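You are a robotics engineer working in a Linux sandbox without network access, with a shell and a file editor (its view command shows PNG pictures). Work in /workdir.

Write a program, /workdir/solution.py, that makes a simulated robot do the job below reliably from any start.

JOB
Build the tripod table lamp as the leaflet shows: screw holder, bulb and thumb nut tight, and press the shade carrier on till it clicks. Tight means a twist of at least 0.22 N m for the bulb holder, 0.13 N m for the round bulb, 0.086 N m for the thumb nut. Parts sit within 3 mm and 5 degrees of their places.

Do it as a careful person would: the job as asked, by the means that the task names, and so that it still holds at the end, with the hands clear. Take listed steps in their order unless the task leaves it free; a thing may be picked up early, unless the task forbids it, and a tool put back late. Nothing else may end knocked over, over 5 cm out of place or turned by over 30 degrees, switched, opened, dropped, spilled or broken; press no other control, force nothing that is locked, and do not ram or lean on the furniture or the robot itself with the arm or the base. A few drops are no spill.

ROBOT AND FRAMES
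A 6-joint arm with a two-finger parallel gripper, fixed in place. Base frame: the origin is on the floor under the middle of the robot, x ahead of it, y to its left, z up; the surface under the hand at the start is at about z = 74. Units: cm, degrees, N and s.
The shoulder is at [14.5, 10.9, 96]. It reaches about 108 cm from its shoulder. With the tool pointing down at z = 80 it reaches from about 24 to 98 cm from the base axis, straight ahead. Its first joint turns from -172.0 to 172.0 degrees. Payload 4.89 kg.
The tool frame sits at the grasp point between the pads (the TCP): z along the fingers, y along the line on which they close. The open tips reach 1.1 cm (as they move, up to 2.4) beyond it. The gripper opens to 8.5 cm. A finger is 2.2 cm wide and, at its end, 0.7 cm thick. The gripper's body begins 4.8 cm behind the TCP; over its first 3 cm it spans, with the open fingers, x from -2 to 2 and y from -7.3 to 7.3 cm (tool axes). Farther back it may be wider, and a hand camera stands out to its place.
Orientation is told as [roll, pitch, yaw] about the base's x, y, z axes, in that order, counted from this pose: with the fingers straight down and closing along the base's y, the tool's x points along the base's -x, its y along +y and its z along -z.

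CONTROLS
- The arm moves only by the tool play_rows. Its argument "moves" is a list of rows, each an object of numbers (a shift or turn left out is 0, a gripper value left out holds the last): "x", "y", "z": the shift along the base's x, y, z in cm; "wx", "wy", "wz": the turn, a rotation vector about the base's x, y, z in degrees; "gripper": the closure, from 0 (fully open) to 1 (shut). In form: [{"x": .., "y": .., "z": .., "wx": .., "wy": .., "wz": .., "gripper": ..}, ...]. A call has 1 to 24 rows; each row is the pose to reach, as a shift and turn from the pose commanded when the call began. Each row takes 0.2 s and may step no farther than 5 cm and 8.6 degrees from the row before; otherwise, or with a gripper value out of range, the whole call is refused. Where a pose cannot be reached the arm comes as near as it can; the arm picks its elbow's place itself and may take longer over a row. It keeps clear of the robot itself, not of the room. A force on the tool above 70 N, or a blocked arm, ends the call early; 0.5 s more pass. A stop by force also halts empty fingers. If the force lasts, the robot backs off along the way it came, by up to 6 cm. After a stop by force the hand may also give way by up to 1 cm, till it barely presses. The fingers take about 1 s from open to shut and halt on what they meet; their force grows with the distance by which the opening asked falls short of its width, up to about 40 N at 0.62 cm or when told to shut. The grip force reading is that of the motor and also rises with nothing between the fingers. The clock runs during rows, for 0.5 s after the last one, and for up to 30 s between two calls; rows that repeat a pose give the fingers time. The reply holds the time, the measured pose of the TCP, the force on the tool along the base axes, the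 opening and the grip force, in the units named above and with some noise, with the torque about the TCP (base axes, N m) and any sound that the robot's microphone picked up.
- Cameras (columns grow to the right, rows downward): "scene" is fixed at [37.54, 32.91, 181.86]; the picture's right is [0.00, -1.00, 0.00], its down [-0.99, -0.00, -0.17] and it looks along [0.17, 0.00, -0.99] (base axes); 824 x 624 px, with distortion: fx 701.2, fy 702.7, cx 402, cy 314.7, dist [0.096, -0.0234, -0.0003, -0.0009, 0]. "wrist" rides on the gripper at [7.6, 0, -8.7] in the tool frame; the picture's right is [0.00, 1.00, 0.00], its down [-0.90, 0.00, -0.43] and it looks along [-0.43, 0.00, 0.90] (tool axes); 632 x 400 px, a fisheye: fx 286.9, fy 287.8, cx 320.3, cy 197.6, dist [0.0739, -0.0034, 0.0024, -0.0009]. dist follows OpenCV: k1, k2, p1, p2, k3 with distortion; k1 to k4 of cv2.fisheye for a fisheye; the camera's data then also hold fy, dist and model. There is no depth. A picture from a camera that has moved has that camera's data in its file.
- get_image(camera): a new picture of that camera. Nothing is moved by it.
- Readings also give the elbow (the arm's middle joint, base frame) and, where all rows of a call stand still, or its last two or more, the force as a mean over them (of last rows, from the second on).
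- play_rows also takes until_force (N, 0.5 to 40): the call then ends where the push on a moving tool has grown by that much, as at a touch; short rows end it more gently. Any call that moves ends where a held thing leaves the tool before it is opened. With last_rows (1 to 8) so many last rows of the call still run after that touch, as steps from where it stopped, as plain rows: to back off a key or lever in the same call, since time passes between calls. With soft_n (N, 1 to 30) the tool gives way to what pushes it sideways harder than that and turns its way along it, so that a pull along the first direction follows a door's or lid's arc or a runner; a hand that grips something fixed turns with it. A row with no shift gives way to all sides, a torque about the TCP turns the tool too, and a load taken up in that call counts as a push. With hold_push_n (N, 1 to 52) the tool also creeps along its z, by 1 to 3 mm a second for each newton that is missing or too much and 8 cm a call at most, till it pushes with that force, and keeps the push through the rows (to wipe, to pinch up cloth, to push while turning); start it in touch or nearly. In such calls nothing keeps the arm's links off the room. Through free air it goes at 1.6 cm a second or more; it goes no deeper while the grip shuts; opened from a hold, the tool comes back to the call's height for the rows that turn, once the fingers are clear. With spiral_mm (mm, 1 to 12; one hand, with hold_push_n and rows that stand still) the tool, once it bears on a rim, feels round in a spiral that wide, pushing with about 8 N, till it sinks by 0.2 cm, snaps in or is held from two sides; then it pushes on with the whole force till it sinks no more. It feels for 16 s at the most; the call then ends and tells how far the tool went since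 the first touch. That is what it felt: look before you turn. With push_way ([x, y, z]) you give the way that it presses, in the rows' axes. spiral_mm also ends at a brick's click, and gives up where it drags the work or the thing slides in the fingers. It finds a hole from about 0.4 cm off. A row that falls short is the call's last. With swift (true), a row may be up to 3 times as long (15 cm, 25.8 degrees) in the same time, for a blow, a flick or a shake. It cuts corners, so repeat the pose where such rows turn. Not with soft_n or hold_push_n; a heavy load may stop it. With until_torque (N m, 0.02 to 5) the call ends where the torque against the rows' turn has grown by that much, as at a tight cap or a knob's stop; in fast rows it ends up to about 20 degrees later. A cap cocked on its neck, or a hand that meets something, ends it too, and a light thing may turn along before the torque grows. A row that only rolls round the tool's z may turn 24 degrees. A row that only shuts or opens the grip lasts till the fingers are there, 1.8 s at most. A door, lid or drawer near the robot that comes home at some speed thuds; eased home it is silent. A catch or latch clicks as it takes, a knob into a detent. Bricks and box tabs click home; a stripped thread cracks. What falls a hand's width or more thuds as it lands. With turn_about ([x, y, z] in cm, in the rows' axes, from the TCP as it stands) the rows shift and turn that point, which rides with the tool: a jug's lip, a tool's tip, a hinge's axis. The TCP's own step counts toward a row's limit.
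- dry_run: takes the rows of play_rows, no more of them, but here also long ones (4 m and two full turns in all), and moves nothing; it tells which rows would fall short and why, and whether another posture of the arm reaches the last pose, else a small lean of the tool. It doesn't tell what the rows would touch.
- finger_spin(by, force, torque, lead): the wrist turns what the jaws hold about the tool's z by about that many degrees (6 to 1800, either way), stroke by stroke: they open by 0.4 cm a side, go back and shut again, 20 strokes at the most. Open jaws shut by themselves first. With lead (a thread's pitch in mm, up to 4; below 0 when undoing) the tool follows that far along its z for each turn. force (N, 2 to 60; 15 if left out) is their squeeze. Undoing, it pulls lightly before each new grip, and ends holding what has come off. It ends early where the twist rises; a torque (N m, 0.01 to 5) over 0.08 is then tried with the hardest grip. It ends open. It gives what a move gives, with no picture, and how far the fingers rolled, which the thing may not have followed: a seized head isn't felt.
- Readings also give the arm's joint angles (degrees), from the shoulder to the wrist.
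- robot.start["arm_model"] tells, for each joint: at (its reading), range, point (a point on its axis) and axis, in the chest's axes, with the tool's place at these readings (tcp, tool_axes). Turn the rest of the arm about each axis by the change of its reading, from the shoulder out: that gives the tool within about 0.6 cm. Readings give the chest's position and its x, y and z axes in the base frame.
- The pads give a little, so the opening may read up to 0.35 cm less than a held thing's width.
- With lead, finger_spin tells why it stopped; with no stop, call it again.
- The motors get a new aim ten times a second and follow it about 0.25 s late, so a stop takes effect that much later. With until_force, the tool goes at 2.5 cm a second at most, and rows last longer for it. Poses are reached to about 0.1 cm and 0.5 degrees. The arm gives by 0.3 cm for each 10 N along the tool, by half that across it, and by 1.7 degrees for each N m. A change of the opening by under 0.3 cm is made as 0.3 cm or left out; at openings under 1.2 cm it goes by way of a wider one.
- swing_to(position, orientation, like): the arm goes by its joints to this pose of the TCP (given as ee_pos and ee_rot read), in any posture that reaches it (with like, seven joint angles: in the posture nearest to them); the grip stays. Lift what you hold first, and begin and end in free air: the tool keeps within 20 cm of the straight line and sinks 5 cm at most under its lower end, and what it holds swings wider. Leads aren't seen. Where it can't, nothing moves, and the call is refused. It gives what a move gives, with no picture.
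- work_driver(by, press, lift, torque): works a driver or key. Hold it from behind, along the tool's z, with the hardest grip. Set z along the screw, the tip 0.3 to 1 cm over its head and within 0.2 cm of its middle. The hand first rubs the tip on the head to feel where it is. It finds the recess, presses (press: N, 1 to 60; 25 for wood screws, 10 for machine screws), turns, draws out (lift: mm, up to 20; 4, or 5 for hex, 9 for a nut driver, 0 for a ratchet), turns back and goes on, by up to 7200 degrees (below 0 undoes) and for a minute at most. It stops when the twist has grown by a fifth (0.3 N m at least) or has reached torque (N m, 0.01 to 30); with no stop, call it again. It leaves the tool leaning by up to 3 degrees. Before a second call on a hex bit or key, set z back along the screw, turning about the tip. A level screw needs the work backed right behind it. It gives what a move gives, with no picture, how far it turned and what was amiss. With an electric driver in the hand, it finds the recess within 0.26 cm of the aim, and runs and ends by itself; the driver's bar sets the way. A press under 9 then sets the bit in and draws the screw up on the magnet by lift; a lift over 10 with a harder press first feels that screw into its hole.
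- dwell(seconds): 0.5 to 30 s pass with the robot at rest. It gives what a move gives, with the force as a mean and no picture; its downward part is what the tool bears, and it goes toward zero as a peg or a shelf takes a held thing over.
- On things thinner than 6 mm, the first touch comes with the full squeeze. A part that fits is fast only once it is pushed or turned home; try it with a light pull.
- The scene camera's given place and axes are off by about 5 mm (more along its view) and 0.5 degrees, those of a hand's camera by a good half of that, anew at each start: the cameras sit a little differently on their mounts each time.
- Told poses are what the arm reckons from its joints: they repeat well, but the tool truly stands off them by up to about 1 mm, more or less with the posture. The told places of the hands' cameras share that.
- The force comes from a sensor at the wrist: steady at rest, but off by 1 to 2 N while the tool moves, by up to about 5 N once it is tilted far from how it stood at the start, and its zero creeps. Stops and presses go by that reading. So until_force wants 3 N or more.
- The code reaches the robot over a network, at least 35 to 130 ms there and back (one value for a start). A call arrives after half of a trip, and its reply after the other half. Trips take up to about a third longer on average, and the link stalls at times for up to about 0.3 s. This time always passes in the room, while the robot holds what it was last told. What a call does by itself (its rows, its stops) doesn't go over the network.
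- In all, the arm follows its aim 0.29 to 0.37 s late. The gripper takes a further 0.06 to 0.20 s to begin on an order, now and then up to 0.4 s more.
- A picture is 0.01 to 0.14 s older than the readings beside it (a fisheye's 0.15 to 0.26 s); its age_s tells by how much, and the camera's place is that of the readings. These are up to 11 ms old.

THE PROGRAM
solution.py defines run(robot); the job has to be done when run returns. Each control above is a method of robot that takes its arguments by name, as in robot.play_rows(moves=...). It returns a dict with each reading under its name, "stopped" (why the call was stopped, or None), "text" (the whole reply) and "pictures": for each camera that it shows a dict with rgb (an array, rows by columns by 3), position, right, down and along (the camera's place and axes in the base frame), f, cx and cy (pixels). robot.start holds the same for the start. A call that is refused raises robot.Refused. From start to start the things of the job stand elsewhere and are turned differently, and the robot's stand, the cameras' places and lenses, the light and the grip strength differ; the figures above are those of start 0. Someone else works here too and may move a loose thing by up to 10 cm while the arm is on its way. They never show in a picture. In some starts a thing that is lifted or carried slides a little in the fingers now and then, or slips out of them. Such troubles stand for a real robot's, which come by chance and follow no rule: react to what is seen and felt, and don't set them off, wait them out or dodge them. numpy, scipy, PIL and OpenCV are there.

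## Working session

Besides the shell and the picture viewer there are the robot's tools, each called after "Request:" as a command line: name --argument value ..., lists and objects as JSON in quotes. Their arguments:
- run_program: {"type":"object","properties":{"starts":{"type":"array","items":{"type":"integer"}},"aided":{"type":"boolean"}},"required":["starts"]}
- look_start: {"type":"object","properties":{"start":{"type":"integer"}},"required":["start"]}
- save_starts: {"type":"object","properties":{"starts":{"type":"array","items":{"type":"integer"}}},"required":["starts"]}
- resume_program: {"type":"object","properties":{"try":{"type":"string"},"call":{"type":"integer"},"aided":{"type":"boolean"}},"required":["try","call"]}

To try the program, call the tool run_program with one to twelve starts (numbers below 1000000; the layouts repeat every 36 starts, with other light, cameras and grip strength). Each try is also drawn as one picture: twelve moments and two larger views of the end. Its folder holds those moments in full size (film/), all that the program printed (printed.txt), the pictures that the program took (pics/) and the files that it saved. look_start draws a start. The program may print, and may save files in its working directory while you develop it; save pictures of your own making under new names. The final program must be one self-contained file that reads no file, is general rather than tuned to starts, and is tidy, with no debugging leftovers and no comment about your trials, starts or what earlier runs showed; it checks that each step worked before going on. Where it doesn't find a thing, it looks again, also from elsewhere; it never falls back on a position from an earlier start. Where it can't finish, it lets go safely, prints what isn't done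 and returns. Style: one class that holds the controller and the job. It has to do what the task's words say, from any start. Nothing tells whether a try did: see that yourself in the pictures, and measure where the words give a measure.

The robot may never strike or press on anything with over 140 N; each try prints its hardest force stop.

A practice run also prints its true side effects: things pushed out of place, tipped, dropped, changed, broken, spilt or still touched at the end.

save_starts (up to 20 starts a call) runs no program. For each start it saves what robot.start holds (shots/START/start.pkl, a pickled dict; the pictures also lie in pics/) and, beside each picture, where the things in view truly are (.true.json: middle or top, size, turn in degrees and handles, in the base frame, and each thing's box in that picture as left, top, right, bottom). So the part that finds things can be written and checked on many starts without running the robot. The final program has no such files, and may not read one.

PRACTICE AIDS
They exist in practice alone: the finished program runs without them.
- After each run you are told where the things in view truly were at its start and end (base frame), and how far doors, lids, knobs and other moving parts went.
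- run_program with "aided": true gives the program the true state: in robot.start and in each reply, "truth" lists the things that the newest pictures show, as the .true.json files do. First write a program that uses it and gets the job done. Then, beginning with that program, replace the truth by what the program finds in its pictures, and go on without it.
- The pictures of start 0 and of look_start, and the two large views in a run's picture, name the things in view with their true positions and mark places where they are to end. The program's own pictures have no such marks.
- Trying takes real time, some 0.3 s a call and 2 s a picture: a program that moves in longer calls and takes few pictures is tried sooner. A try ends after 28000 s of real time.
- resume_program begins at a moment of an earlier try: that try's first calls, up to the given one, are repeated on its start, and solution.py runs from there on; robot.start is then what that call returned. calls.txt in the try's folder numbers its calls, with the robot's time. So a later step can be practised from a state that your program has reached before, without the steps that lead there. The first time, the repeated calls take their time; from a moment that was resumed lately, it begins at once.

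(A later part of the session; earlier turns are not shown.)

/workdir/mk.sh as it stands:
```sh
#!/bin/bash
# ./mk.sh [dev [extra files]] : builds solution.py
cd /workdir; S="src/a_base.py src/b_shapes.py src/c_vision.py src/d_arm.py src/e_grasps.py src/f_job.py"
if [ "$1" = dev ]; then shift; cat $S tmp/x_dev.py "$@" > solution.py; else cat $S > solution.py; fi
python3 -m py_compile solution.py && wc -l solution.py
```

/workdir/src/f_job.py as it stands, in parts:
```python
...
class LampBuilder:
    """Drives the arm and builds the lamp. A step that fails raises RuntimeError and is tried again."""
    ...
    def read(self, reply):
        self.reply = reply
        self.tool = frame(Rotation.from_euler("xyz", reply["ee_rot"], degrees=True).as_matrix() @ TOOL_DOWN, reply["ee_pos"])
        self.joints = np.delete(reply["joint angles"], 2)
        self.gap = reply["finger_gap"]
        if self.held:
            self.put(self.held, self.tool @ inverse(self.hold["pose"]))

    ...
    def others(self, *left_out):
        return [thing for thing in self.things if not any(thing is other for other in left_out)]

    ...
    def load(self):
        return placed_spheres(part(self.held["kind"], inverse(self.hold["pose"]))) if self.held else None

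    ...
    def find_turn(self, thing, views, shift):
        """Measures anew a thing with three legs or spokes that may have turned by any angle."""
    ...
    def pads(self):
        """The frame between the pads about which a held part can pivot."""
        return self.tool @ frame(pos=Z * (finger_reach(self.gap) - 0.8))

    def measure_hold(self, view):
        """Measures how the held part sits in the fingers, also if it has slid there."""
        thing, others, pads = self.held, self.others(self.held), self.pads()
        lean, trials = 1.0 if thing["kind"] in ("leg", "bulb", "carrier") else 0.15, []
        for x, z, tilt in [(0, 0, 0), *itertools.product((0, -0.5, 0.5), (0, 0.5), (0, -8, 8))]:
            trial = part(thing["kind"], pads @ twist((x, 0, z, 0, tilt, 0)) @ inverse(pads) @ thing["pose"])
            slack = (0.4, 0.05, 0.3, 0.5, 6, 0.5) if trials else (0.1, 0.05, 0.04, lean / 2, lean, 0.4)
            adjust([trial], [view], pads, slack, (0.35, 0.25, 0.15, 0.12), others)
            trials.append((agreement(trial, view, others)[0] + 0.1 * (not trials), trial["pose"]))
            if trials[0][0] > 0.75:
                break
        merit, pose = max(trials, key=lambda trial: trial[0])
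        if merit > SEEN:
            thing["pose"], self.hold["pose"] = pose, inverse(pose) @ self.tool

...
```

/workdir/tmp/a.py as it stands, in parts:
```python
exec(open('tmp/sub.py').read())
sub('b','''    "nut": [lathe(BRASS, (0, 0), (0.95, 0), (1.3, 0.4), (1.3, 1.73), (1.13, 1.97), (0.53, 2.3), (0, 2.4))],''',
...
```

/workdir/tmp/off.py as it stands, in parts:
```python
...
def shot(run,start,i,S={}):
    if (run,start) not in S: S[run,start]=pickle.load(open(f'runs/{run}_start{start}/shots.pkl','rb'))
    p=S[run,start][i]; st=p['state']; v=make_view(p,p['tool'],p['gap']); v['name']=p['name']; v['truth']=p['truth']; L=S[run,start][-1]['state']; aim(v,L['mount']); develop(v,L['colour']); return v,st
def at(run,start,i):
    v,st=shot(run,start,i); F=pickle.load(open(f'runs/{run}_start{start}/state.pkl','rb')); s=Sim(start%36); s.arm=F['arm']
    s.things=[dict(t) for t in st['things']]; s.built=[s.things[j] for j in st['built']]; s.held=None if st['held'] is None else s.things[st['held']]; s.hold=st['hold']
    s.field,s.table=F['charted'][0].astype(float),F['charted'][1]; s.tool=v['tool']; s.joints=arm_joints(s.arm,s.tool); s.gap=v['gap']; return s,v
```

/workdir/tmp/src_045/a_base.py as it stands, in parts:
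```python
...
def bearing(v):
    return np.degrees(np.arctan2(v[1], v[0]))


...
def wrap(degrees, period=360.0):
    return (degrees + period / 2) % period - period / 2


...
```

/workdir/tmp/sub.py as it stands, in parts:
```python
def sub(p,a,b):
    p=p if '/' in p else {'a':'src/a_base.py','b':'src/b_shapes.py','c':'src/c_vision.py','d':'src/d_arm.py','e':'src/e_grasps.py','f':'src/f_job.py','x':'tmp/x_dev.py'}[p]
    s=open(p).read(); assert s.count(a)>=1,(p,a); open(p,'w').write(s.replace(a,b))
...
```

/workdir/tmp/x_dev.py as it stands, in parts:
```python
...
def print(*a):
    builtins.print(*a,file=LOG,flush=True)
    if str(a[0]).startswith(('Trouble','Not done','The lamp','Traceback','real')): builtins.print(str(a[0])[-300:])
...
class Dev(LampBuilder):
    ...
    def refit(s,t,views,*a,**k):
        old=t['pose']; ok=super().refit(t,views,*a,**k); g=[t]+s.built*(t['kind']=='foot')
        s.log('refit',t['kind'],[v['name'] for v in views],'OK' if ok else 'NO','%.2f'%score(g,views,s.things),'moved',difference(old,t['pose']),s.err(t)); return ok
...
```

```bash
cd /workdir && sed -n 720,1010p src/f_job.py
```

```text
                return
            if tries == 3:
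                raise RuntimeError("the foot doesn't come to stand right")
            self.carry_foot(*self.foot_move(suits, yaws))

    def foot_move(self, suits, yaws):
        """The least move of the foot to a pose that suits, also if it turns out a little off: hold, pose and lift."""
        foot = self.one("foot")
        start, loose = foot["pose"], self.others(foot, *self.built)
        plate = placed_spheres(foot)[placed_spheres(foot)[:, 2] < self.level + 2]
        ways = [spot - start[:3, 3] for spot in self.spots(start[:3, 3], 10.5, loose, (48, 80))]
        nudges = [2.5 * heading(azimuth) for azimuth in range(0, 360, 45)]
        ways += [way for way in nudges if self.clearance(plate + np.r_[way, 0], loose) > 0]
        options = []
        for way in [0 * Z, *ways]:
            sweep = np.vstack([plate + np.r_[step, 0] for step in np.linspace(0 * Z, way, 12)[1:]])
            rises = (rise for rise in (0, 2.7, 4.2, 6.2) if not way.any() or self.clearance(sweep + [0, 0, rise, 0], loose) > 0)
            for rise in itertools.islice(rises, 1):
                options += [(np.linalg.norm(way) / 8 + rise / 2 + abs(yaw) / 120, 1.8 + rise,
                             frame(turn(Z, yaw) @ start[:3, :3], start[:3, 3] + way)) for yaw in yaws]
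        for errors in (FOOT_ERRORS, FOOT_ERRORS[:1]):
            for _, lift, pose in sorted(options, key=lambda option: option[0]):
                if all(suits(pose @ frame(turn(Z, yaw), (x, y, 0))) for x, y, yaw in errors):
                    holds = [hold for hold in grasps(foot, True)
                             if self.in_reach(shifted(start @ hold["pose"], lift * Z), shifted(pose @ hold["pose"], lift * Z))]
                    choice = self.plan(foot, holds, [pose], lift, loose)
                    if choice:
                        return choice[0], pose, lift
        raise RuntimeError("there is no good place for the lamp")

    def in_reach(self, start, end):
        """Whether the tool can go straight from one pose to another without a jump of the arm."""
        joints = [arm_joints(self.arm, pose) for pose in [start] + straight(start, end, 3)]
        return all(q is not None for q in joints) and abs(np.diff(joints, axis=0)).max(initial=0) < 30

    def carry_foot(self, hold, pose, lift):
        """Lifts the foot by its rod, just clear of what is in the way, and sets it down at a pose."""
        foot = self.one("foot")
        try:
            self.pick(foot, hold, lift)
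            self.line(shifted(pose @ self.hold["pose"], lift * Z), 1.5)
        finally:
            if self.held is foot:
                self.feel((pose[2, 3] - foot["pose"][2, 3] - 1.0) * Z, 11)
                self.let_go(hold["opening"])
            self.put(foot, frame(turn(Z, bearing(foot["pose"][:3, 0])), [*foot["pose"][:2, 3], pose[2, 3]]))
        views = [self.look(), *self.close_views(centre(foot), (22, 26, 30), ((0, 25, 0),))]
        if not self.find_turn(foot, views, 0.4):
            raise RuntimeError("the foot isn't where it was put")

    def site_suits(self, pose):
        """Whether all remaining parts can be fetched and fitted with the foot at this pose."""
        spot = pose[:3, 3]
        if not 50 < np.linalg.norm((spot - self.arm["base"])[:2]) < 77:
            return False
        if self.clearance(np.array([[*(spot + Z * height), 10.5] for height in (20, 27, 34)]), []) < AMPLE:
            return False
        things, stages = self.others(self.one("foot"), *self.built) + self.lamp_at(pose), []
        for thing in map(self.one, STACK):
            if not self.is_built(thing):
                seat = SEATS[thing["kind"]]
                stages.append((thing, seat, things))
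                base = next(other["pose"] for other in things if other["kind"] == seat.base)
                fitted = part(thing["kind"], base @ seat_poses(thing["kind"], seat)[0] @ frame(pos=-seat.travel * Z))
                things = [fitted if other is thing else other for other in things]
        return all(self.seat_plan(*stage) for stage in reversed(stages))

    # ------------------------------------------------------------ the steps

    def fit_leg(self, number):
        if len(self.built) >= number:
            return
        legs = [leg for leg in self.all("leg") if not self.is_built(leg)]
        if not legs:
            raise RuntimeError("a leg wasn't found")
        leg = max(legs, key=lambda leg: (bool(leg.get("askew")), bool(self.plan(leg, grasps(leg, True)))))
        self.make_ready(leg)
        loose = self.others(self.one("foot"), *self.built)
        self.move_foot(lambda pose: self.seat_plan(leg, SEATS["leg"], loose + self.lamp_at(pose)), range(-160, 180, 20))
        place = self.insert(leg, SEATS["leg"])
        self.built.append(leg)
        leg["surface"] = WOOD_ON_WOOD
        self.release(leg, place)

    def choose_site(self):
        for kind in STACK:
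            self.make_ready(self.one(kind))
        self.move_foot(self.site_suits, [0])

    def straighten(self, leg):
        """Pinches a standing leg's faces, which sets it upright in its socket, and pushes it home."""
        choice = self.plan(leg, standing_leg_grasps(leg), least=BARE)
        if not choice:
            raise RuntimeError("there is no room to straighten a leg")
        self.approach(leg, choice[0])
        self.grip(leg, choice[0]["width"])
        self.feel(-1.2 * Z, 7)
        self.let_go(2.6, 7)

    def sight_legs(self):
        """Measures from several sides how the tripod is turned, as carrier and shade have to line up with it."""
        foot = self.one("foot")
        views = self.close_views(foot["pose"][:3, 3] + 4 * Z, (22, 26, 30, 35),
                                 ((0, 25, -60), (0, 45, -45), (0, 40, 0), (0, 45, 45), (0, 25, 60)))
        if len(views) > 1:
            self.refit(foot, views, (foot["pose"], (0.4, 0.4, 0.08, 0, 0, 3)))

    def fit(self, kind):
        thing = self.one(kind)
        if not self.is_built(thing):
            self.make_ready(thing)
            if kind == "hub":
                for leg in self.all("leg"):
                    self.straighten(leg)
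            elif kind == "carrier":
                self.sight_legs()
            place = self.insert(thing, SEATS[kind])
            self.built.append(thing)
            if kind in THREADS:
                self.centre_on(thing, place)
            else:
                self.release(thing, place)
        elif kind in THREADS:
            choice = self.plan(thing, grasps(thing, True))
            if not choice:
                raise RuntimeError(f"there is no room to turn the {kind}")
            self.approach(thing, choice[0])
        if kind in THREADS:
            self.screw(thing)
        elif kind == "carrier":
            self.press(thing)

    def centre_on(self, thing, place):
        """Loosens the grip on a part that has just been set on, and puts the tool on that part's axis."""
        width, low = ROUND_GRIPS[thing["kind"]]
        tool = frame(leaning(bearing(-self.tool[:3, 0]), 0), thing["pose"][:3, 3] + Z * (low + finger_reach(width)))
        self.held, thing["pose"] = None, place
        self.set_gap(width + 1.0)
        self.settle(tool)

    def screw(self, thing):
        """Spins a part down its thread, then tightens it to its twist."""
        kind = thing["kind"]
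        pitch, seat = THREADS[kind][0], SEATS[kind]
        try:
            for _ in range(8):
                self.read(self.robot.finger_spin(by=1800, lead=pitch, torque=0.07, force=15))
                thing["turned"] = thing.get("turned", 0) + self.reply.get("fingers rolled", 0)
                stop = self.reply["stopped"]
                if stop and "twist" not in stop:
                    self.doubted = thing
                    raise RuntimeError(f"the {kind} doesn't screw on ({stop})")
                if stop and thing["turned"] / 360 * pitch / 10 > 0.8 * seat.travel:
                    break
            else:
                raise RuntimeError(f"the {kind} doesn't screw home")
            thing["pose"] = self.one(seat.base)["pose"] @ frame(pos=Z * (seat.height - seat.travel))
            self.tighten(thing)
            if kind == "nut":
                self.line_up(thing)
        finally:
            self.let_go(ROUND_GRIPS[kind][0] + 1.5)

    def twist_felt(self, readings):
        twists = []
        for _ in range(readings):
            self.pause()
            twists.append(self.reply["ft_torque"][2])
        return np.mean(twists)

    def take_turn(self, thing):
        """Grips a screwed part anew with the wrist wound back and bears down on it; returns the idle twist."""
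        width = ROUND_GRIPS[thing["kind"]][0]
        self.set_gap(width + 1.0)
        self.settle(frame(leaning(bearing(-self.tool[:3, 0]) + self.joints[5] + 60, 0), thing["grip"]))
        idle = self.twist_felt(5)
        self.grip(thing, width)
        self.line(shifted(self.tool, -THREADS[thing["kind"]][2] * Z))
        return idle

    def tighten(self, thing):
        """Turns a part in small steps till it bears its twist."""
        kind, thing["grip"] = thing["kind"], self.tool[:3, 3]
        tight = THREADS[kind][1]
        for _ in range(4):
            idle = self.take_turn(thing)
            while self.joints[5] < 60:
                felt = self.reply["ft_torque"][2] - idle
                if felt > tight and self.twist_felt(4) - idle > tight:
                    return
                self.line(self.tool @ frame(turn(Z, 2.5 if felt > 0.6 * tight and kind != "nut" else 5)))
        raise RuntimeError(f"the {kind} doesn't get tight")

    def line_up(self, nut):
        """Turns the tight nut on, which takes shade and carrier along, till the spokes stand between the legs.
        If the carrier rides up meanwhile, it is pushed home again."""
        shade, foot = self.one("shade"), self.one("foot")
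        shade["pose"] = frame(turn(Z, bearing(shade["pose"][:3, 0])), [*self.tool[:2, 3], shade["pose"][2, 3]])
        for _ in range(12):
            if not self.find_turn(shade, [self.look()], 0.15):
                raise RuntimeError("the shade doesn't show")
            way = (bearing(shade["pose"][:3, 0]) - bearing(foot["pose"][:3, 0]) - SEAT_YAWS["shade"][0] + 3) % 120 - 3
            if shade["pose"][2, 3] > self.one("carrier")["pose"][2, 3] + SEATS["shade"].height + 0.25:
                self.feel(-1.0 * Z, 18)
                continue
            if way < 1.5:
                return
            way = min(0.85 * way, 60) if way > 10 else way
            if self.joints[5] + way > 75:
                self.take_turn(nut)
            self.follow([self.tool @ frame(turn(Z, yaw)) for yaw in np.linspace(0, way, int(way / 3) + 2)[1:]])
            self.put(shade, shade["pose"] @ frame(turn(Z, -way)))
        raise RuntimeError("the shade doesn't line up with the legs")

    def press(self, carrier):
        """Shuts the fingers round the carrier's stud, which sets it upright, and presses on its saddle till it clicks.
        Each new try is made across the last one."""
        across = carrier["across"] = 90 - carrier.get("across", 90)
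        holds = [dict(grasp(leaning(azimuth, 0), Z * (SADDLE_TOP + 0.5), 1.0), opening=3.2) for azimuth in (across, across + 180)]
        upright = part("carrier", frame(turn(Z, bearing(carrier["pose"][:3, 0])), carrier["pose"][:3, 3]))
        choice = self.plan(upright, holds, things=self.others(carrier))
        if not choice:
            raise RuntimeError("there is no room to press the carrier")
        tool = upright["pose"] @ choice[0]["pose"]
        self.set_gap(3.2)
        self.go(backed(tool, 5))
        self.line(tool, 0.5, until_force=5)
        self.set_gap(1.0)
        idle, clicked = self.reply["wrist_force"][2], False
        while not clicked and self.reply["wrist_force"][2] - idle < 40 and self.tool[2, 3] > tool[2, 3] - 2.5:
            self.line(shifted(self.tool, -0.2 * Z))
            clicked = "snap" in str(self.reply.get("heard"))
        for _ in range(3):
            self.line(shifted(self.tool, 0.8 * Z))
        self.line(backed(tool, 5), 1.0)
        if not clicked:
            raise RuntimeError("the carrier doesn't click on")
        height = SEATS["carrier"].height - SEATS["carrier"].travel
        carrier["pose"] = frame(upright["pose"][:3, :3], apply(self.one("holder")["pose"], height * Z))

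    def rise(self):
        """Lifts the hand, and what it holds, straight up above the lamp's height, as far as there is room."""
        def room(pose):
            return self.room_at(arm_joints(self.arm, pose), self.gap, self.others(self.held))

        lowest = placed_spheres(self.held)[:, 2].min() if self.held else self.tool[2, 3]
        least = min(0, room(self.tool) - 0.2)
        poses = straight(self.tool, shifted(self.tool, max(self.level + 29.5 - lowest, 0) * Z), 1.5)
        self.follow(list(itertools.takewhile(lambda pose: room(pose) > least, poses)))

    def attempt(self, step):
        """Runs a step; after a failure it looks over the table again, empties the hand and tries anew."""
        for tries in range(12):
            try:
                if tries and step != self.survey:
                    self.rise()
                    self.survey()
                    self.put_back()
                step()
                return True
            except self.troubles as trouble:
                print(f"Trouble: {trouble}.")
        return False

    def withdraw(self):
        """Puts down what the hand holds and lifts it clear of the table."""
        self.rise()
        self.put_back()
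        self.go(self.lookout(bearing(self.tool[:3, 3] - self.arm["base"]), 48, 0, 38))

    def build(self):
        steps = [("finding the parts", self.survey), *((f"leg {n}", functools.partial(self.fit_leg, n)) for n in (1, 2, 3)),
                 ("placing the foot", self.choose_site), *((kind, functools.partial(self.fit, kind)) for kind in STACK)]
        while steps and self.attempt(steps[0][1]):
            steps.pop(0)
        try:
            self.withdraw()
        except self.troubles as trouble:
            print(f"Trouble: {trouble}.")
        print("Not done: " + ", ".join(name for name, _ in steps) + "." if steps else "The lamp is built.")


def run(robot):
    LampBuilder(robot).build()
```

```bash
cd /workdir && cat src/e_grasps.py; cat src/a_base.py
```

```text
# ---------------------------------------------------------------- grasps and seats

# Round parts: width between the pads, and how low on the part the finger tips go.
ROUND_GRIPS = {"foot": (0.98, 14.6), "hub": (5.7, 0.35), "holder": (4.46, 1.2), "bulb": (3.85, GLOBE_HEIGHT - 1.2),
               "shade": (2.36, 9.82), "nut": (2.66, 0.55)}

# The width and the height at which they are taken when they lie on the side, and when they stand on the head.
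UPSET_GRIPS = {"hub": ((5.7, 1.0), (5.7, 1.0)), "holder": ((4.46, 2.1), (5.6, 0.2)), "nut": ((2.66, 1.15), (2.66, 1.0))}


def seat_on(base, height, entry, looks, beside=0.0, travel=0.0):
    """How a part goes onto its base: its height there when set down, how far it enters, the heights above
    that at which to look, how far beside the hole to feel for the rim, and its way when screwed or pressed."""
    return SimpleNamespace(base=base, height=height, entry=entry, looks=looks, beside=beside, travel=travel)


SEATS = {"leg": seat_on("foot", SOCKET_FLOOR + LEG_HALF, 1.4, (3.0,), 1.2),
         "hub": seat_on("foot", 13.0, 2.0, (5.0,)),
         "holder": seat_on("hub", 2.4, 0.8, (3.0,), 0.9, 0.4),
         "bulb": seat_on("holder", 2.85, 0.7, (2.8,), 1.25, 0.8),
         "carrier": seat_on("holder", 1.3, 2.05, (9.0, 3.2), travel=0.9),
         "shade": seat_on("carrier", SADDLE_TOP - BOSS_BOTTOM, 2.0, (13.0, 4.0)),
         "nut": seat_on("shade", BOSS_TOP + 0.53, 0.27, (2.4,), 0.7, 0.53)}
STAND_SEAT = seat_on("stand", STAND_FLOOR, 1.6, (3.5,), 1.35)
SEAT_YAWS = {"carrier": range(30, 360, 60), "shade": range(60, 360, 120)}

# Shifts in cm along and across the hand camera's line of sight by which a part feels for its hole, in turn.
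PROBES = sorted(((0.11 * i, 0.11 * j) for i in range(-3, 4) for j in range(-2, 3) if np.hypot(i, 1.5 * j) < 3.4),
                key=lambda step: np.hypot(step[0], 1.5 * step[1]))
LEG_PROBES = ((-0.45, -0.3), (-1.05, -0.3), (0.15, -0.3), (-0.6, -0.7))
LEG_TILT = 21

# Screwed parts: the thread's pitch in mm, the twist in N m to which they are tightened, and how far in cm
# the hand bears down meanwhile, so that what lies beneath doesn't turn along.
THREADS = {"holder": (1.5, 0.33, 0.5), "bulb": (2.6, 0.2, 0.25), "nut": (0.85, 0.15, 0.45)}


def grasp(rot, tips, width, cost=0.0):
    """A hold on a part: the tool's pose in the part's frame, with the finger tips' middle at `tips`."""
    return dict(pose=frame(rot, tips - rot[:, 2] * finger_reach(width)), width=width, opening=width + 1.3, cost=cost)


def tool_axes(z, y):
    return np.column_stack([np.cross(y, z), y, z])


def round_grasps(kind, tilts):
    width, low = ROUND_GRIPS[kind]
    for tilt, azimuth in itertools.product(tilts, range(0, 360, 20)):
        rot = leaning(azimuth, tilt)
        inset = 1.1 - min(abs(tilt) / 40, 0.5)
        corner = Z * low - np.sign(tilt or 1) * inset * heading(azimuth)
        yield grasp(rot, corner - np.sign(tilt or 1) * 1.1 * rot[:, 0], width, abs(tilt) / 40)


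def upset_grasps(thing, turning):
    """Holds across a round part that lies on its side or head; those for turning it over lean half the way."""
    up, kind = thing["pose"][2, :3], thing["kind"]
    on_head = up[2] < -0.7
    width, height = UPSET_GRIPS[kind][int(on_head)]
    tilts = ((135, 128, 142) if on_head else (45, 52, 59, 38)) if turning else range(45, 181, 15)
    for tilt, azimuth, flip, past in itertools.product(tilts, range(0, 360, 20), (0, 180), (0.8, 0.45, 0.15)):
        rot = leaning(azimuth, tilt, flip)
        if rot[:, 2] @ up < -0.55 and abs(rot[:, 1] @ up) < 0.2:
            yield grasp(rot, Z * height + past * rot[:, 2], width, 1.8 - past + rot[:, 2] @ up + 3 * abs(rot[:, 1] @ up))


def leg_grasps(leg, final):
    """Holds on a lying leg's slanted middle; the final ones lean so that it can be stood up with the hand clear of the rod."""
    middle = unit([LEG_OFFSET, 0, -LEG_KINK])
    up = max((side * face for face in (Y, np.cross(middle, Y)) for side in (1, -1)), key=lambda face: leg["pose"][2, :3] @ face)
    width = 2 * (LEG_WIDTH if up[1] else LEG_THICK)
    choices = [(50, 1.0, 0, 0), (56, 1.5, 0, 0.15), (60, 2.0, 0, 0.3)]
    if not final:
        choices = [(slope, offset + np.sign(slope - 90), 0, abs(slope - 90) / 40 + abs(offset) / 6)
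                   for slope in (89, 75, 60, 45, 105, 120, 135) for offset in (0, 2, -2, 3.6, -3.6)]
        choices += [(slope, 0, roll, 2.5) for slope in (89, 70, 110) for roll in (16, -16)]
    ends = (np.sign(up[0]),) if final and not up[1] else (1, -1)
    for end, (slope, offset, roll, cost) in itertools.product(ends, choices):
        along = end * middle
        z = np.cos(np.radians(slope)) * along - np.sin(np.radians(slope)) * up
        rot = tool_axes(z, np.cross(up, along))
        rot = turn(along, roll) @ (rot if rot[:, 0] @ along > 0 else tool_axes(z, -rot[:, 1]))
        depth = 0.5 - abs(roll) / 30
        hold = grasp(rot, along * offset - depth * up + np.sign(90 - slope) * 1.1 * rot[:, 0], width, cost)
        yield hold
        if not final:
            yield dict(hold, opening=width + 0.7, cost=cost + 0.8)


def lying_bulb_grasps(bulb, final):
    """Holds on the globe; the final ones lean towards the cap, so that the bulb can be stood up."""
    up = bulb["pose"][2, :3]
    across = unit(np.cross(up, Z))
    pitches = (28, 18, 38) if final else range(-50, 51, 10)
    for pitch, yaw, roll, flip in itertools.product(pitches, (0, 15, -15), (0,) if final else (0, 12, -12, 22, -22), (1, -1)):
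        y = turn(up, yaw) @ across
        spin = turn(np.cross(y, up), roll)
        rot = spin @ tool_axes(turn(y, pitch) @ -up, flip * y)
        past = 1.1 - abs(roll) / 35 - max(abs(pitch) - 30, 0) / 80
        cost = abs(pitch - 28 * final) / 50 + abs(yaw) / 40 + abs(roll) / 20 + 0.3 * final * (rot[2, 0] > 0)
        yield grasp(rot, Z * GLOBE_HEIGHT + past * rot[:, 2], ROUND_GRIPS["bulb"][0], cost)


def carrier_grasps(carrier, final):
    """Holds across both wires, or across the ring where the wires lie one above the other."""
    up = carrier["pose"][2, :3]
    roll = wrap(90 - bearing(up), 180)
    if not lies(carrier):
        holds = [(X, 6.0, 1.0, 5.66, 0)]
    elif abs(roll) > 32:
        holds = [(unit(np.cross(up, Z)), 0.9, 1.0, 5.36, 0)]
    else:
        holds = [(heading(-share * roll), height, past + abs(share * roll) / 35, 5.28 * heading(share * roll)[0] + 0.38,
                  share + 1.1 - past)
                 for share, height in ((0, 4.5), (0, 3.5), (0.25, 3.3), (0.5, 3.3), (0.65, 2.6)) for past in (1.1, 0.85, 0.6)]
    slopes = (75, 65, 85, 55, 45) if final else range(45, 150, 10)
    for (y, height, past, width, cost), slope, side, flip in itertools.product(holds, slopes, (1, -1), (1, -1)):
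        rot = tool_axes(turn(side * y, slope) @ -Z, flip * y)
        awkward = abs(slope - (75 if final else 100)) / 60 + 0.4 * final * (rot[2, 0] > 0)
        if rot[:, 2] @ up < -0.1:
            yield grasp(rot, Z * height + past * rot[:, 2], width, cost + awkward)


def wire_grasps(carrier):
    """Holds on one wire of a lying carrier, for which the hand needs little room and may lean well aside."""
    up = carrier["pose"][2, :3]
    for side, lean, slope, flip in itertools.product((1, -1), (0, 20, -20, 35, -35), (90, 65, 115), (1, -1)):
        y = turn(Z, lean) @ unit(np.cross(up, Z))
        rot = tool_axes(turn(y, slope) @ Z, flip * y)
        yield grasp(rot, np.array([2.64 * side, 0, 4.5]) + 0.6 * rot[:, 2], 0.38, 2.5 + abs(lean) / 60)


def grasps(thing, final):
    """Holds by which a part can be fitted (final), or just carried to a better place."""
    kind = thing["kind"]
    if kind == "leg":
        return list(leg_grasps(thing, final))
    if kind == "carrier":
        return [*carrier_grasps(thing, final), *(wire_grasps(thing) if lies(thing) and not final else ())]
    if kind == "bulb" and lies(thing):
        return list(lying_bulb_grasps(thing, final))
    if kind in UPSET_GRIPS and upset(thing):
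        return list(upset_grasps(thing, final))
    if not final:
        return list(round_grasps(kind, (0, 12, 24, 34, -24, -36, -48)))
    return list(round_grasps(kind, {"shade": (0, 8, 16, 24), "hub": (0, 10, 20)}.get(kind, (0,))))


def seat_poses(kind, seat, foot_yaw=0, taken=()):
    """Poses that a part may take on its base, in the base's frame, in which the foot is turned by `foot_yaw`.
    The shade is set true to the carrier, as both are later turned together."""
    if kind == "shade":
        foot_yaw -= wrap(foot_yaw + SEAT_YAWS["carrier"][0], 60)
    if kind != "leg":
        return [frame(turn(Z, foot_yaw + yaw), Z * seat.height) for yaw in SEAT_YAWS.get(kind, range(0, 360, 20))]
    upright = [frame(turn(Z, a), heading(a) * (SOCKET_RADIUS - LEG_OFFSET) + Z * seat.height) for a in (0, 120, 240)]
    return [pose @ frame(turn(Y, flip)) for pose in upright for flip in (0, 180)
            if all(np.linalg.norm(pose[:3, 3] - spot) > 2 for spot in taken)]


def leading_corner(pose, hold):
    """The corner of an upright leg's lower end that is farthest from the hand and the rod, and the two ways to it."""
    ahead, outward = pose[:3, 1] * (1 if hold["pose"][1, 2] > -0.3 else -1), pose[:3, 0] * np.sign(pose[2, 2])
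    return tip(part("leg", pose)) + LEG_THICK * ahead + LEG_WIDTH * outward, ahead, outward


def above(kind, place, hold, lift):
    """Tool pose that holds a part over its place; an upright leg is tilted over its leading corner."""
    tool = place @ hold["pose"]
    if kind == "leg" and abs(place[2, 2]) > 0.9:
        corner, ahead, outward = leading_corner(place, hold)
        tool = frame(turn(np.cross(Z, ahead + outward), LEG_TILT), corner) @ shifted(tool, -corner)
    return shifted(tool, lift * Z)


def standing_leg_grasps(leg):
    """Holds from above on the two faces of a leg that stands in its socket."""
    upright = turn(Y, 90 - 90 * np.sign(leg["pose"][2, 2]))
    return [dict(grasp(upright @ leaning(azimuth, 0), upright @ [-0.8, 0, 2.9], 2 * LEG_THICK), opening=3.8) for azimuth in (0, 180)]


import functools
import itertools
from types import SimpleNamespace

import cv2
import numpy as np
from scipy import ndimage
from scipy.sparse import csgraph
from scipy.spatial import KDTree
from scipy.spatial.distance import cdist
from scipy.spatial.transform import Rotation

X, Y, Z = np.eye(3)
TOOL_DOWN = np.diag([-1.0, 1.0, -1.0])


def remembered(function):
    """Keeps a function's results for arguments that are numbers or arrays."""
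    results = {}

    def wrapper(*arguments):
        key = tuple((np.round(argument, 3) + 0.0).tobytes() for argument in arguments)
        if key not in results:
            results[key] = function(*arguments)
        return results[key]
    return wrapper


# ---------------------------------------------------------------- geometry

def unit(v):
    v = np.asarray(v, float)
    return v / np.maximum(np.linalg.norm(v, axis=-1, keepdims=True), 1e-12)


def turn(axis, degrees):
    """Rotation matrix about an axis."""
    return cv2.Rodrigues(unit(axis) * np.radians(degrees))[0]


def frame(rot=np.eye(3), pos=(0, 0, 0)):
    """4 x 4 pose from a rotation matrix and a position."""
    pose = np.eye(4)
    pose[:3, :3], pose[:3, 3] = rot, pos
    return pose


def inverse(pose):
    return np.linalg.inv(pose)


def apply(pose, points):
    return np.asarray(points, float) @ pose[:3, :3].T + pose[:3, 3]


def shifted(pose, by):
    return frame(pose[:3, :3], pose[:3, 3] + by)


def twist(six):
    """Pose from a shift in cm and a rotation vector in degrees."""
    return frame(cv2.Rodrigues(np.radians(np.asarray(six[3:], float)))[0], six[:3])


def difference(start, end):
    """Shift and rotation vector, along the base axes, that lead from one pose to another."""
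    rot = Rotation.from_matrix(end[:3, :3] @ start[:3, :3].T)
    return np.r_[end[:3, 3] - start[:3, 3], rot.as_rotvec(degrees=True)]


def alike(a, b, distance, degrees):
    way = difference(a, b)
    return np.linalg.norm(way[:3]) < distance and np.linalg.norm(way[3:]) < degrees


def moved(pose, six):
    return frame(twist(six)[:3, :3] @ pose[:3, :3], pose[:3, 3] + six[:3])


def heading(degrees):
    return np.array([np.cos(np.radians(degrees)), np.sin(np.radians(degrees)), 0.0])


def bearing(v):
    return np.degrees(np.arctan2(v[1], v[0]))


def angle(a, b):
    return np.degrees(np.arccos(np.clip(unit(a) @ unit(b), -1, 1)))


def wrap(degrees, period=360.0):
    return (degrees + period / 2) % period - period / 2


def spaced(a, b, step):
    """Evenly spaced points on a segment, its ends left out."""
    a, b = np.asarray(a, float), np.asarray(b, float)
    n = max(1, int(round(np.linalg.norm(b - a) / step)))
    return a + np.outer((np.arange(n) + 0.5) / n, b - a)
```

```bash
cd /workdir && cat tmp/sub.py && python3 - <<'E'
exec(open('tmp/sub.py').read())
sub('f','''        thing, others, pads = self.held, self.others(self.held), self.pads()
        lean, trials''','''        thing, others, pads = self.held, self.others(self.held), self.pads()
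        if thing["kind"] == "shade":
            self.refit(thing, [view], (thing["pose"], (0, 0, 0, 0, 0, 3)))
        lean, trials''')
E
grep -n "def adjust" -A48 src/c_vision.py; cat tmp/yaws.py; grep -n "def measure_hold" -A22 tmp/x_dev.py
```

```text
def sub(p,a,b):
    p=p if '/' in p else {'a':'src/a_base.py','b':'src/b_shapes.py','c':'src/c_vision.py','d':'src/d_arm.py','e':'src/e_grasps.py','f':'src/f_job.py','x':'tmp/x_dev.py'}[p]
    s=open(p).read(); assert s.count(a)>=1,(p,a); open(p,'w').write(s.replace(a,b))
def between(p,a,b,new):
    p=p if '/' in p else {'a':'src/a_base.py','b':'src/b_shapes.py','c':'src/c_vision.py','d':'src/d_arm.py','e':'src/e_grasps.py','f':'src/f_job.py','x':'tmp/x_dev.py'}[p]
    s=open(p).read(); i=s.index(a); j=s.index(b,i+1); open(p,'w').write(s[:i]+new+s[j:])
121:def adjust(group, views, about, slack, reaches, others=(), camera=(0,) * 6):
122-    """Moves a rigid group of things, and the camera on its mount, until contours lie on edges.
123-
124-    The group may shift along and turn about the axes of the frame `about` by about `slack` (cm, degrees),
125-    the camera by about `camera`; legs count less, for their play in the sockets. Returns the correction to the mount.
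126-    """
127-    slack, state = np.r_[slack, camera], np.zeros(12)
128-    starts, cameras = [thing["pose"] for thing in group], [view["pose"] for view in views]
129-    for stage, reach in enumerate(reaches):
130-        if stage % 3 == 0:
131-            outlines = [(thing, view, outline_in(view, thing, others)) for thing in group for view in views]
132-        blocks = []
133-        for thing, view, outline in outlines:
134-            if len(outline[0]) >= 5:
135-                points, slopes, offsets, strengths, pixels = compare(view, thing["pose"], outline, reach)
136-                rates = np.c_[motion_rates(about, points, slopes), -motion_rates(view["pose"], points, slopes)]
137-                play = 2.5 if thing["kind"] == "leg" and thing is not group[0] else 1
138-                trust = strengths * min(1, 25 / len(points)) / (0.3 * play) ** 2
139-                blocks.append(np.c_[rates * slack, offsets, trust, np.full(len(points), max(0.45, pixels / 4))])
140-        if not blocks:
141-            break
142-        table = np.vstack(blocks)
143-        rates, (offsets, trust, scale), change = table[:, :-3], table[:, -3:].T, 0 * state
144-        for _ in range(6):
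145-            weighted = rates.T * trust / (1 + ((rates @ change - offsets) / scale) ** 2)
146-            change = np.linalg.solve(weighted @ rates + np.eye(12), weighted @ offsets - state)
147-        state += change
148-        for thing, start in zip(group, starts):
149-            thing["pose"] = about @ twist((state * slack)[:6]) @ inverse(about) @ start
150-        for view, pose in zip(views, cameras):
151-            view["pose"] = pose @ twist((state * slack)[6:])
152-    return twist((state * slack)[6:])
153-
154-
155-def agreement(thing, view, others=()):
156-    """Share of a thing's visible contour that lies on edges in a view, and the number of its points."""
157-    outline = outline_in(view, thing, others)
158-    if len(outline[0]) < 8:
159-        return 0.0, 0
160-    _, slopes, offsets, strengths, _ = compare(view, thing["pose"], outline, 0.12)
161-    tolerance = np.maximum(0.9, 0.1 * np.linalg.norm(slopes, axis=1))
162-    return float(np.mean(strengths * np.exp(-(offsets / tolerance) ** 2))), len(offsets)
163-
164-
165-def score(group, views, others=()):
166-    """Share of all the things' contour points in all the views that lie on edges."""
167-    shares, counts = np.array([agreement(thing, view, others) for thing in group for view in views] + [(0, 4)]).T
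168-    return float(shares @ counts / counts.sum())
169-
exec(open('tmp/lib.py').read())
for d in sys.argv[1:]:
    try: S=pickle.load(open(d+'/shots.pkl','rb')); F=pickle.load(open(d+'/state.pkl','rb'))
    except Exception: continue
    if len(F['built'])<9: continue
    g={t['kind']:bearing(t['pose'][:3,0]) for t in F['things']}; T={}
    for p in S:
        for u in p['truth']: T[u['name']]=u['yaw']
    print(d[5:],'believed %.1f'%wrap(g['shade']-g['foot']-60,120),'true(held) %d'%wrap(T['drum shade']-T['lamp foot'],120),'foot err %.1f'%wrap(g['foot']-T['lamp foot']+90,120),'shade err %.1f'%wrap(g['shade']-T['drum shade']+150,120),'carrier %d'%wrap(T['shade carrier']-T['lamp foot'],60))
45:    def measure_hold(s,view):
46-        old=s.hold['pose']; a=agreement(s.held,view,s.others(s.held)); super().measure_hold(view)
47-        s.log('hold',s.held['kind'],view['name'],'%.2f -> %.2f (%d)'%(a[0],*agreement(s.held,view,s.others(s.held))),'in tool',difference(inverse(old),inverse(s.hold['pose'])),s.err(s.held))
48-    def follow(s,poses,**o):
49-        try:
50-            r=super().follow(poses,**o)
51-            if not r and o.get('until_force') in (5,6): s.log('stop, left',difference(s.tool,poses[-1]),'F',s.reply['wrist_force'],'T',s.reply['ft_torque'],'z %.2f'%s.tool[2,3])
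52-            return r
53-        except RuntimeError:
54-            s.log('short, left',difference(s.tool,poses[-1]),'q',s.joints,'F',s.reply['wrist_force'],'T',s.reply['ft_torque'],s.reply['stopped']); raise
55-    def feel(s,way,force=4):
56-        a=s.tool; n=s.robot.n; r=super().feel(way,force); s.log('sink %.2f of %.2f'%((s.tool[:3,3]-a[:3,3])@unit(way),np.linalg.norm(way)),r,'z %.2f'%tip(s.held or part('',s.tool))[2],'calls',s.robot.n-n,'F',s.reply['wrist_force']); return r
57-    def stand_up(s,place):
58-        h=s.hold['pose']; c,a,b=leading_corner(place,s.hold); A=np.array([a,b,Z]); o=A@(leading_corner(s.held['pose'],s.hold)[0]-c); super().stand_up(place); s.log('stand_up corner',o,'pivot %.1f'%difference(inverse(h),inverse(s.hold['pose']))[4],'F',A@s.reply['wrist_force'])
59-    def measure_tip(s,view,rise):
60-        old=tip(s.held); a=agreement(s.held,view,s.others(s.held)); super().measure_tip(view,rise)
61-        s.log('tip rise %.2f'%rise,view['name'],'%.2f -> %.2f (%d)'%(a[0],*agreement(s.held,view,s.others(s.held))),'moved',tip(s.held)-old,s.err(s.held))
62-    def twist_felt(s,n):
63-        m=super().twist_felt(n); s.log('twist %.3f q6 %.0f'%(m,s.joints[5]),'F',s.reply['wrist_force']); return m
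64-    def attempt(s,step):
65-        if s.skip: s.skip-=1; return True
66-        s.stepno+=1
67-        pickle.dump(dict(s.state(),charted=getattr(s,'charted',None),stepno=s.stepno-1),open('ck_%d.pkl'%s.robot.n,'wb')); return super().attempt(step)
```

```bash
cd /workdir && python3 tmp/yaws.py runs/063_* runs/064_*; cat tmp/off.py; ls runs/063_start89 | head -30; df -h /workdir | tail -1
```

```text
063_start89 believed 0.4 true(held) 0 foot err -0.8 shade err -0.3 carrier 4
063_start90 believed 0.5 true(held) 5 foot err 4.4 shade err -0.0 carrier 8
063_start91 believed 1.1 true(held) 3 foot err 0.7 shade err -1.2 carrier 4
063_start92 believed 0.6 true(held) 3 foot err 1.9 shade err -0.4 carrier 4
063_start93 believed 1.4 true(held) 2 foot err 0.4 shade err -0.2 carrier 2
063_start94 believed 0.1 true(held) 1 foot err 1.1 shade err 0.2 carrier 1
063_start95 believed 0.5 true(held) 1 foot err 0.4 shade err -0.2 carrier 0
063_start96 believed 1.3 true(held) -3 foot err -1.4 shade err 3.0 carrier -2
064_start100 believed 1.2 true(held) 2 foot err -0.1 shade err -0.9 carrier 2
064_start101 believed 0.8 true(held) 0 foot err -0.2 shade err 0.5 carrier 1
064_start102 believed 0.6 true(held) 2 foot err 1.4 shade err 0.0 carrier 6
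064_start103 believed 0.6 true(held) 1 foot err 0.3 shade err -0.2 carrier 1
064_start104 believed 0.4 true(held) 0 foot err -0.1 shade err 0.3 carrier 1
064_start97 believed 0.7 true(held) 0 foot err -0.1 shade err 0.6 carrier 1
064_start99 believed 0.5 true(held) 1 foot err 0.7 shade err 0.1 carrier 3
# offline builder restored from a shot's state
exec(open('tmp/t_sim.py').read().split("if __name__")[0])
def shot(run,start,i,S={}):
    if (run,start) not in S: S[run,start]=pickle.load(open(f'runs/{run}_start{start}/shots.pkl','rb'))
    p=S[run,start][i]; st=p['state']; v=make_view(p,p['tool'],p['gap']); v['name']=p['name']; v['truth']=p['truth']; L=S[run,start][-1]['state']; aim(v,L['mount']); develop(v,L['colour']); return v,st
def at(run,start,i):
    v,st=shot(run,start,i); F=pickle.load(open(f'runs/{run}_start{start}/state.pkl','rb')); s=Sim(start%36); s.arm=F['arm']
    s.things=[dict(t) for t in st['things']]; s.built=[s.things[j] for j in st['built']]; s.held=None if st['held'] is None else s.things[st['held']]; s.hold=st['hold']
    s.field,s.table=F['charted'][0].astype(float),F['charted'][1]; s.tool=v['tool']; s.joints=arm_joints(s.arm,s.tool); s.gap=v['gap']; return s,v
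calls.txt
ck_0.pkl
ck_110.pkl
ck_155.pkl
ck_244.pkl
ck_390.pkl
ck_459.pkl
ck_596.pkl
ck_664.pkl
ck_68.pkl
ck_718.pkl
ck_773.pkl
film
film.png
log.txt
pics
printed.txt
shots.pkl
solution.py
state.pkl
/dev/vda        252G   16G   66G  20% /
```

```bash
cd /workdir && ./mk.sh dev >/dev/null && cat > tmp/t_sy.py <<'E'
exec(open('tmp/off.py').read())
for run,starts in (('063',range(89,97)),('064',range(97,105))):
  for st in starts:
    S=pickle.load(open(f'runs/{run}_start{st}/shots.pkl','rb'))
    idx=[i for i,p in enumerate(S) if p['state']['held'] is not None and p['state']['things'][p['state']['held']]['kind']=='shade' and len(p['state']['built'])==7]
    out=[]
    for i in idx[-2:]:
        s,v=at(run,st,i)
        T={u['name']:u['yaw'] for u in v['truth']}
        if 'drum shade' not in T: continue
        th=s.held; e0=wrap(bearing(th['pose'][:3,0])-T['drum shade']+150,120)
        LampBuilder.refit(s,th,[v],(th['pose'],(0,0,0,0,0,3)))
        e1=wrap(bearing(th['pose'][:3,0])-T['drum shade']+150,120)
        out.append('%d: %.1f -> %.1f'%(i,e0,e1))
    print(run,st,out); shot.__defaults__[0].clear()
E
python3 tmp/t_sy.py
```

```text
063 89 ['104: 6.4 -> 1.4', '105: 4.5 -> -0.2']
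063 90 ['84: 0.3 -> -0.2', '85: 3.6 -> 2.5']
063 91 ['61: -0.5 -> 0.1', '62: -0.4 -> -0.4']
063 92 ['80: 0.0 -> 0.6', '81: -0.5 -> -0.4']
063 93 ['55: 0.7 -> 1.2', '56: 0.2 -> 0.3']
063 94 ['71: 0.3 -> 0.8', '72: 0.0 -> -0.3']
063 95 ['64: 0.5 -> 0.2', '65: 0.3 -> 0.4']
063 96 ['88: 0.5 -> 0.2', '89: -0.1 -> -0.1']
064 97 ['144: 0.4 -> 0.2', '145: 0.2 -> 0.1']
064 98 []
064 99 ['124: -0.2 -> -0.7', '125: 0.5 -> -0.2']
064 100 ['127: 0.0 -> -0.5', '128: -0.7 -> -0.6']
064 101 ['202: 0.1 -> -0.5', '203: -0.1 -> -0.2']
064 102 ['205: 3.2 -> 0.2', '206: 3.8 -> 2.2']
064 103 ['156: -0.4 -> -0.5', '157: -0.5 -> -0.3']
064 104 ['145: 1.7 -> 1.7', '146: 1.1 -> 0.4']
```

```bash
cd /workdir && sed -i 's/(0,0,0,0,0,3)/(0,0,0,0,0,8)/' tmp/t_sy.py && python3 tmp/t_sy.py; grep -n '"shade"' src/b_shapes.py src/c_vision.py src/d_arm.py; grep -h "hold shade" runs/063_start90/log.txt runs/064_start102/log.txt runs/063_start89/log.txt
```

```text
063 89 ['104: 6.4 -> 1.3', '105: 4.5 -> -0.2']
063 90 ['84: 0.3 -> -0.2', '85: 3.6 -> 2.4']
063 91 ['61: -0.5 -> 0.1', '62: -0.4 -> -0.4']
063 92 ['80: 0.0 -> 0.6', '81: -0.5 -> -0.4']
063 93 ['55: 0.7 -> 1.2', '56: 0.2 -> 0.3']
063 94 ['71: 0.3 -> 0.8', '72: 0.0 -> -0.3']
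063 95 ['64: 0.5 -> 0.2', '65: 0.3 -> 0.4']
063 96 ['88: 0.5 -> 0.2', '89: -0.1 -> -0.1']
064 97 ['144: 0.4 -> 0.2', '145: 0.2 -> 0.1']
064 98 []
064 99 ['124: -0.2 -> -0.7', '125: 0.5 -> -0.2']
064 100 ['127: 0.0 -> -0.5', '128: -0.7 -> -0.6']
064 101 ['202: 0.1 -> -0.5', '203: -0.1 -> -0.2']
064 102 ['205: 3.2 -> 0.2', '206: 3.8 -> 0.0']
064 103 ['156: -0.4 -> -0.5', '157: -0.5 -> -0.3']
064 104 ['145: 1.7 -> 1.7', '146: 1.1 -> 0.4']
src/b_shapes.py:66:    "shade": [tube(BRASS, 0, 1.18, BOSS_BOTTOM, BOSS_TOP), round_hole(0.31, BOSS_TOP), tube(CLOTH, 8.54, 8.85, 0, 10.03),
src/b_shapes.py:83:    "shade": [(UPRIGHT, 120)],
src/b_shapes.py:92:    "shade": [(frame(turn(Y, 90), Z * 8.85), 360)],
src/b_shapes.py:162:    return thing["kind"] in ("hub", "holder", "shade", "nut") and thing["pose"][2, 2] < 0.7
src/c_vision.py:185:        return frame(axes, centre(thing)), (shift, shift, 0.1, 8 * (kind in ("carrier", "shade")), 2, 10)
src/c_vision.py:186:    return frame(pos=centre(thing)), (shift, shift, level, 0, 0, 10 * (kind in ("foot", "leg", "carrier", "shade")))
src/c_vision.py:236:        for yaw in range(0, max(period, 1), 9 if kind in ("leg", "carrier", "shade") else 15):
src/c_vision.py:272:    period = {"carrier": 180, "shade": 120}.get(kind, 0)
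src/c_vision.py:348:              for yaw in range(0, max(period, 1), 15 if kind in ("leg", "carrier", "shade") else 30)]
    [703 1445s] hold shade 84 0.79 -> 0.92 (683) in tool [ 0.06  0.01 -0.05  0.11  0.38  0.23] err [-0.08 -0.07  0.02] tilt 0.3/0 yaw 0.1
    [708 1458s] hold shade 85 0.85 -> 0.88 (681) in tool [ 0.04  0.01 -0.01  0.04  0.15  0.2 ] err [-0.08 -0.13  0.08] tilt 0.2/0 yaw 3.4
    [1162 2708s] hold shade 205 0.50 -> 0.79 (693) in tool [ 0.03 -0.11 -0.02  0.23  0.23 -0.58] err [ 0.   -0.04  0.05] tilt 0.5/1 yaw 3.7
    [1169 2723s] hold shade 206 0.81 -> 0.85 (692) in tool [ 0.   -0.02 -0.02  0.09  0.11 -0.17] err [0.07 0.06 0.04] tilt 0.6/1 yaw 4.0
    [750 1669s] hold shade 104 0.40 -> 0.76 (750) in tool [ 0.05  0.24 -0.02 -0.08 -0.14  1.49] err [-0.04  0.13 -0.03] tilt 0.5/1 yaw 5.0
    [757 1684s] hold shade 105 0.74 -> 0.75 (749) in tool [ 0.01  0.01  0.01  0.03 -0.03  0.46] err [ 0.02  0.13 -0.03] tilt 0.6/1 yaw 4.0
```

```bash
cd /workdir && sed -i "s/LampBuilder.refit(s,th,\[v\],(th\['pose'\],(0,0,0,0,0,8)))/s.refit=lambda *a,**k: LampBuilder.refit(s,*a,**k); t0=time.time(); LampBuilder.find_turn(s,th,[v],0.1); dt=time.time()-t0/" tmp/t_sy.py && sed -i "s/out.append('%d: %.1f -> %.1f'%(i,e0,e1))/out.append('%d: %.1f -> %.1f (%.1fs)'%(i,e0,e1,dt))/; 1i import time" tmp/t_sy.py && python3 tmp/t_sy.py
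```

```text
063 89 ['104: 6.4 -> 0.2 (3.3s)', '105: 4.5 -> -0.2 (3.9s)']
063 90 ['84: 0.3 -> -0.0 (2.9s)', '85: 3.6 -> 2.6 (2.9s)']
063 91 ['61: -0.5 -> -0.4 (3.0s)', '62: -0.4 -> -0.3 (3.2s)']
063 92 ['80: 0.0 -> 0.1 (4.3s)', '81: -0.5 -> -0.4 (4.2s)']
063 93 ['55: 0.7 -> 0.7 (3.0s)', '56: 0.2 -> 0.4 (2.9s)']
063 94 ['71: 0.3 -> 0.6 (3.1s)', '72: 0.0 -> -0.1 (3.2s)']
063 95 ['64: 0.5 -> 0.3 (4.0s)', '65: 0.3 -> 0.4 (4.2s)']
063 96 ['88: 0.5 -> 0.3 (3.7s)', '89: -0.1 -> -0.1 (3.9s)']
064 97 ['144: 0.4 -> 0.2 (2.7s)', '145: 0.2 -> 0.1 (2.6s)']
064 98 []
064 99 ['124: -0.2 -> -0.4 (3.3s)', '125: 0.5 -> -0.0 (3.8s)']
064 100 ['127: 0.0 -> -0.1 (3.7s)', '128: -0.7 -> -0.5 (3.3s)']
064 101 ['202: 0.1 -> 0.7 (3.1s)', '203: -0.1 -> 0.1 (3.2s)']
064 102 ['205: 3.2 -> -0.1 (2.9s)', '206: 3.8 -> -0.0 (3.2s)']
064 103 ['156: -0.4 -> -0.1 (4.2s)', '157: -0.5 -> -0.5 (4.4s)']
064 104 ['145: 1.7 -> -0.5 (3.3s)', '146: 1.1 -> 0.5 (3.5s)']
```

```bash
cd /workdir && python3 - <<'E'
exec(open('tmp/sub.py').read())
sub('f','self.refit(thing, [view], (thing["pose"], (0, 0, 0, 0, 0, 3)))','self.find_turn(thing, [view], 0.1)')
E
./mk.sh dev; cat tmp/res.py
```

```text
2275 solution.py
# summary of a batch: picks, troubles, hard values
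import sys,re,glob
for d in sorted(glob.glob(f'runs/{sys.argv[1]}_start*'),key=lambda d:int(d.split('start')[1])):
    L=open(d+'/log.txt').read().split('\n'); out=[]; n=0
    for l in L:
        if '] sink' in l: n+=1
        m=re.search(r'\] (pick|straighten|survey|screw|withdraw|set_down|search) ?(\w*)',l)
        if m:
            if n>(6 if out and out[-1].startswith('leg') else 2): out[-1]+='*%d'%n
            n=0
            if m[1]=='pick': out.append(m[2][:3])
            elif m[1] in('survey','set_down','search'): out.append({'survey':'S','set_down':'v','search':'?'}[m[1]])
        if l.startswith('Trouble'): out.append('<'+l[9:-1]+'>')
        if l.startswith(('Not done','The lamp','Traceback')): out.append(l[:20])
    print(d.split('start')[1],' '.join(out))
```

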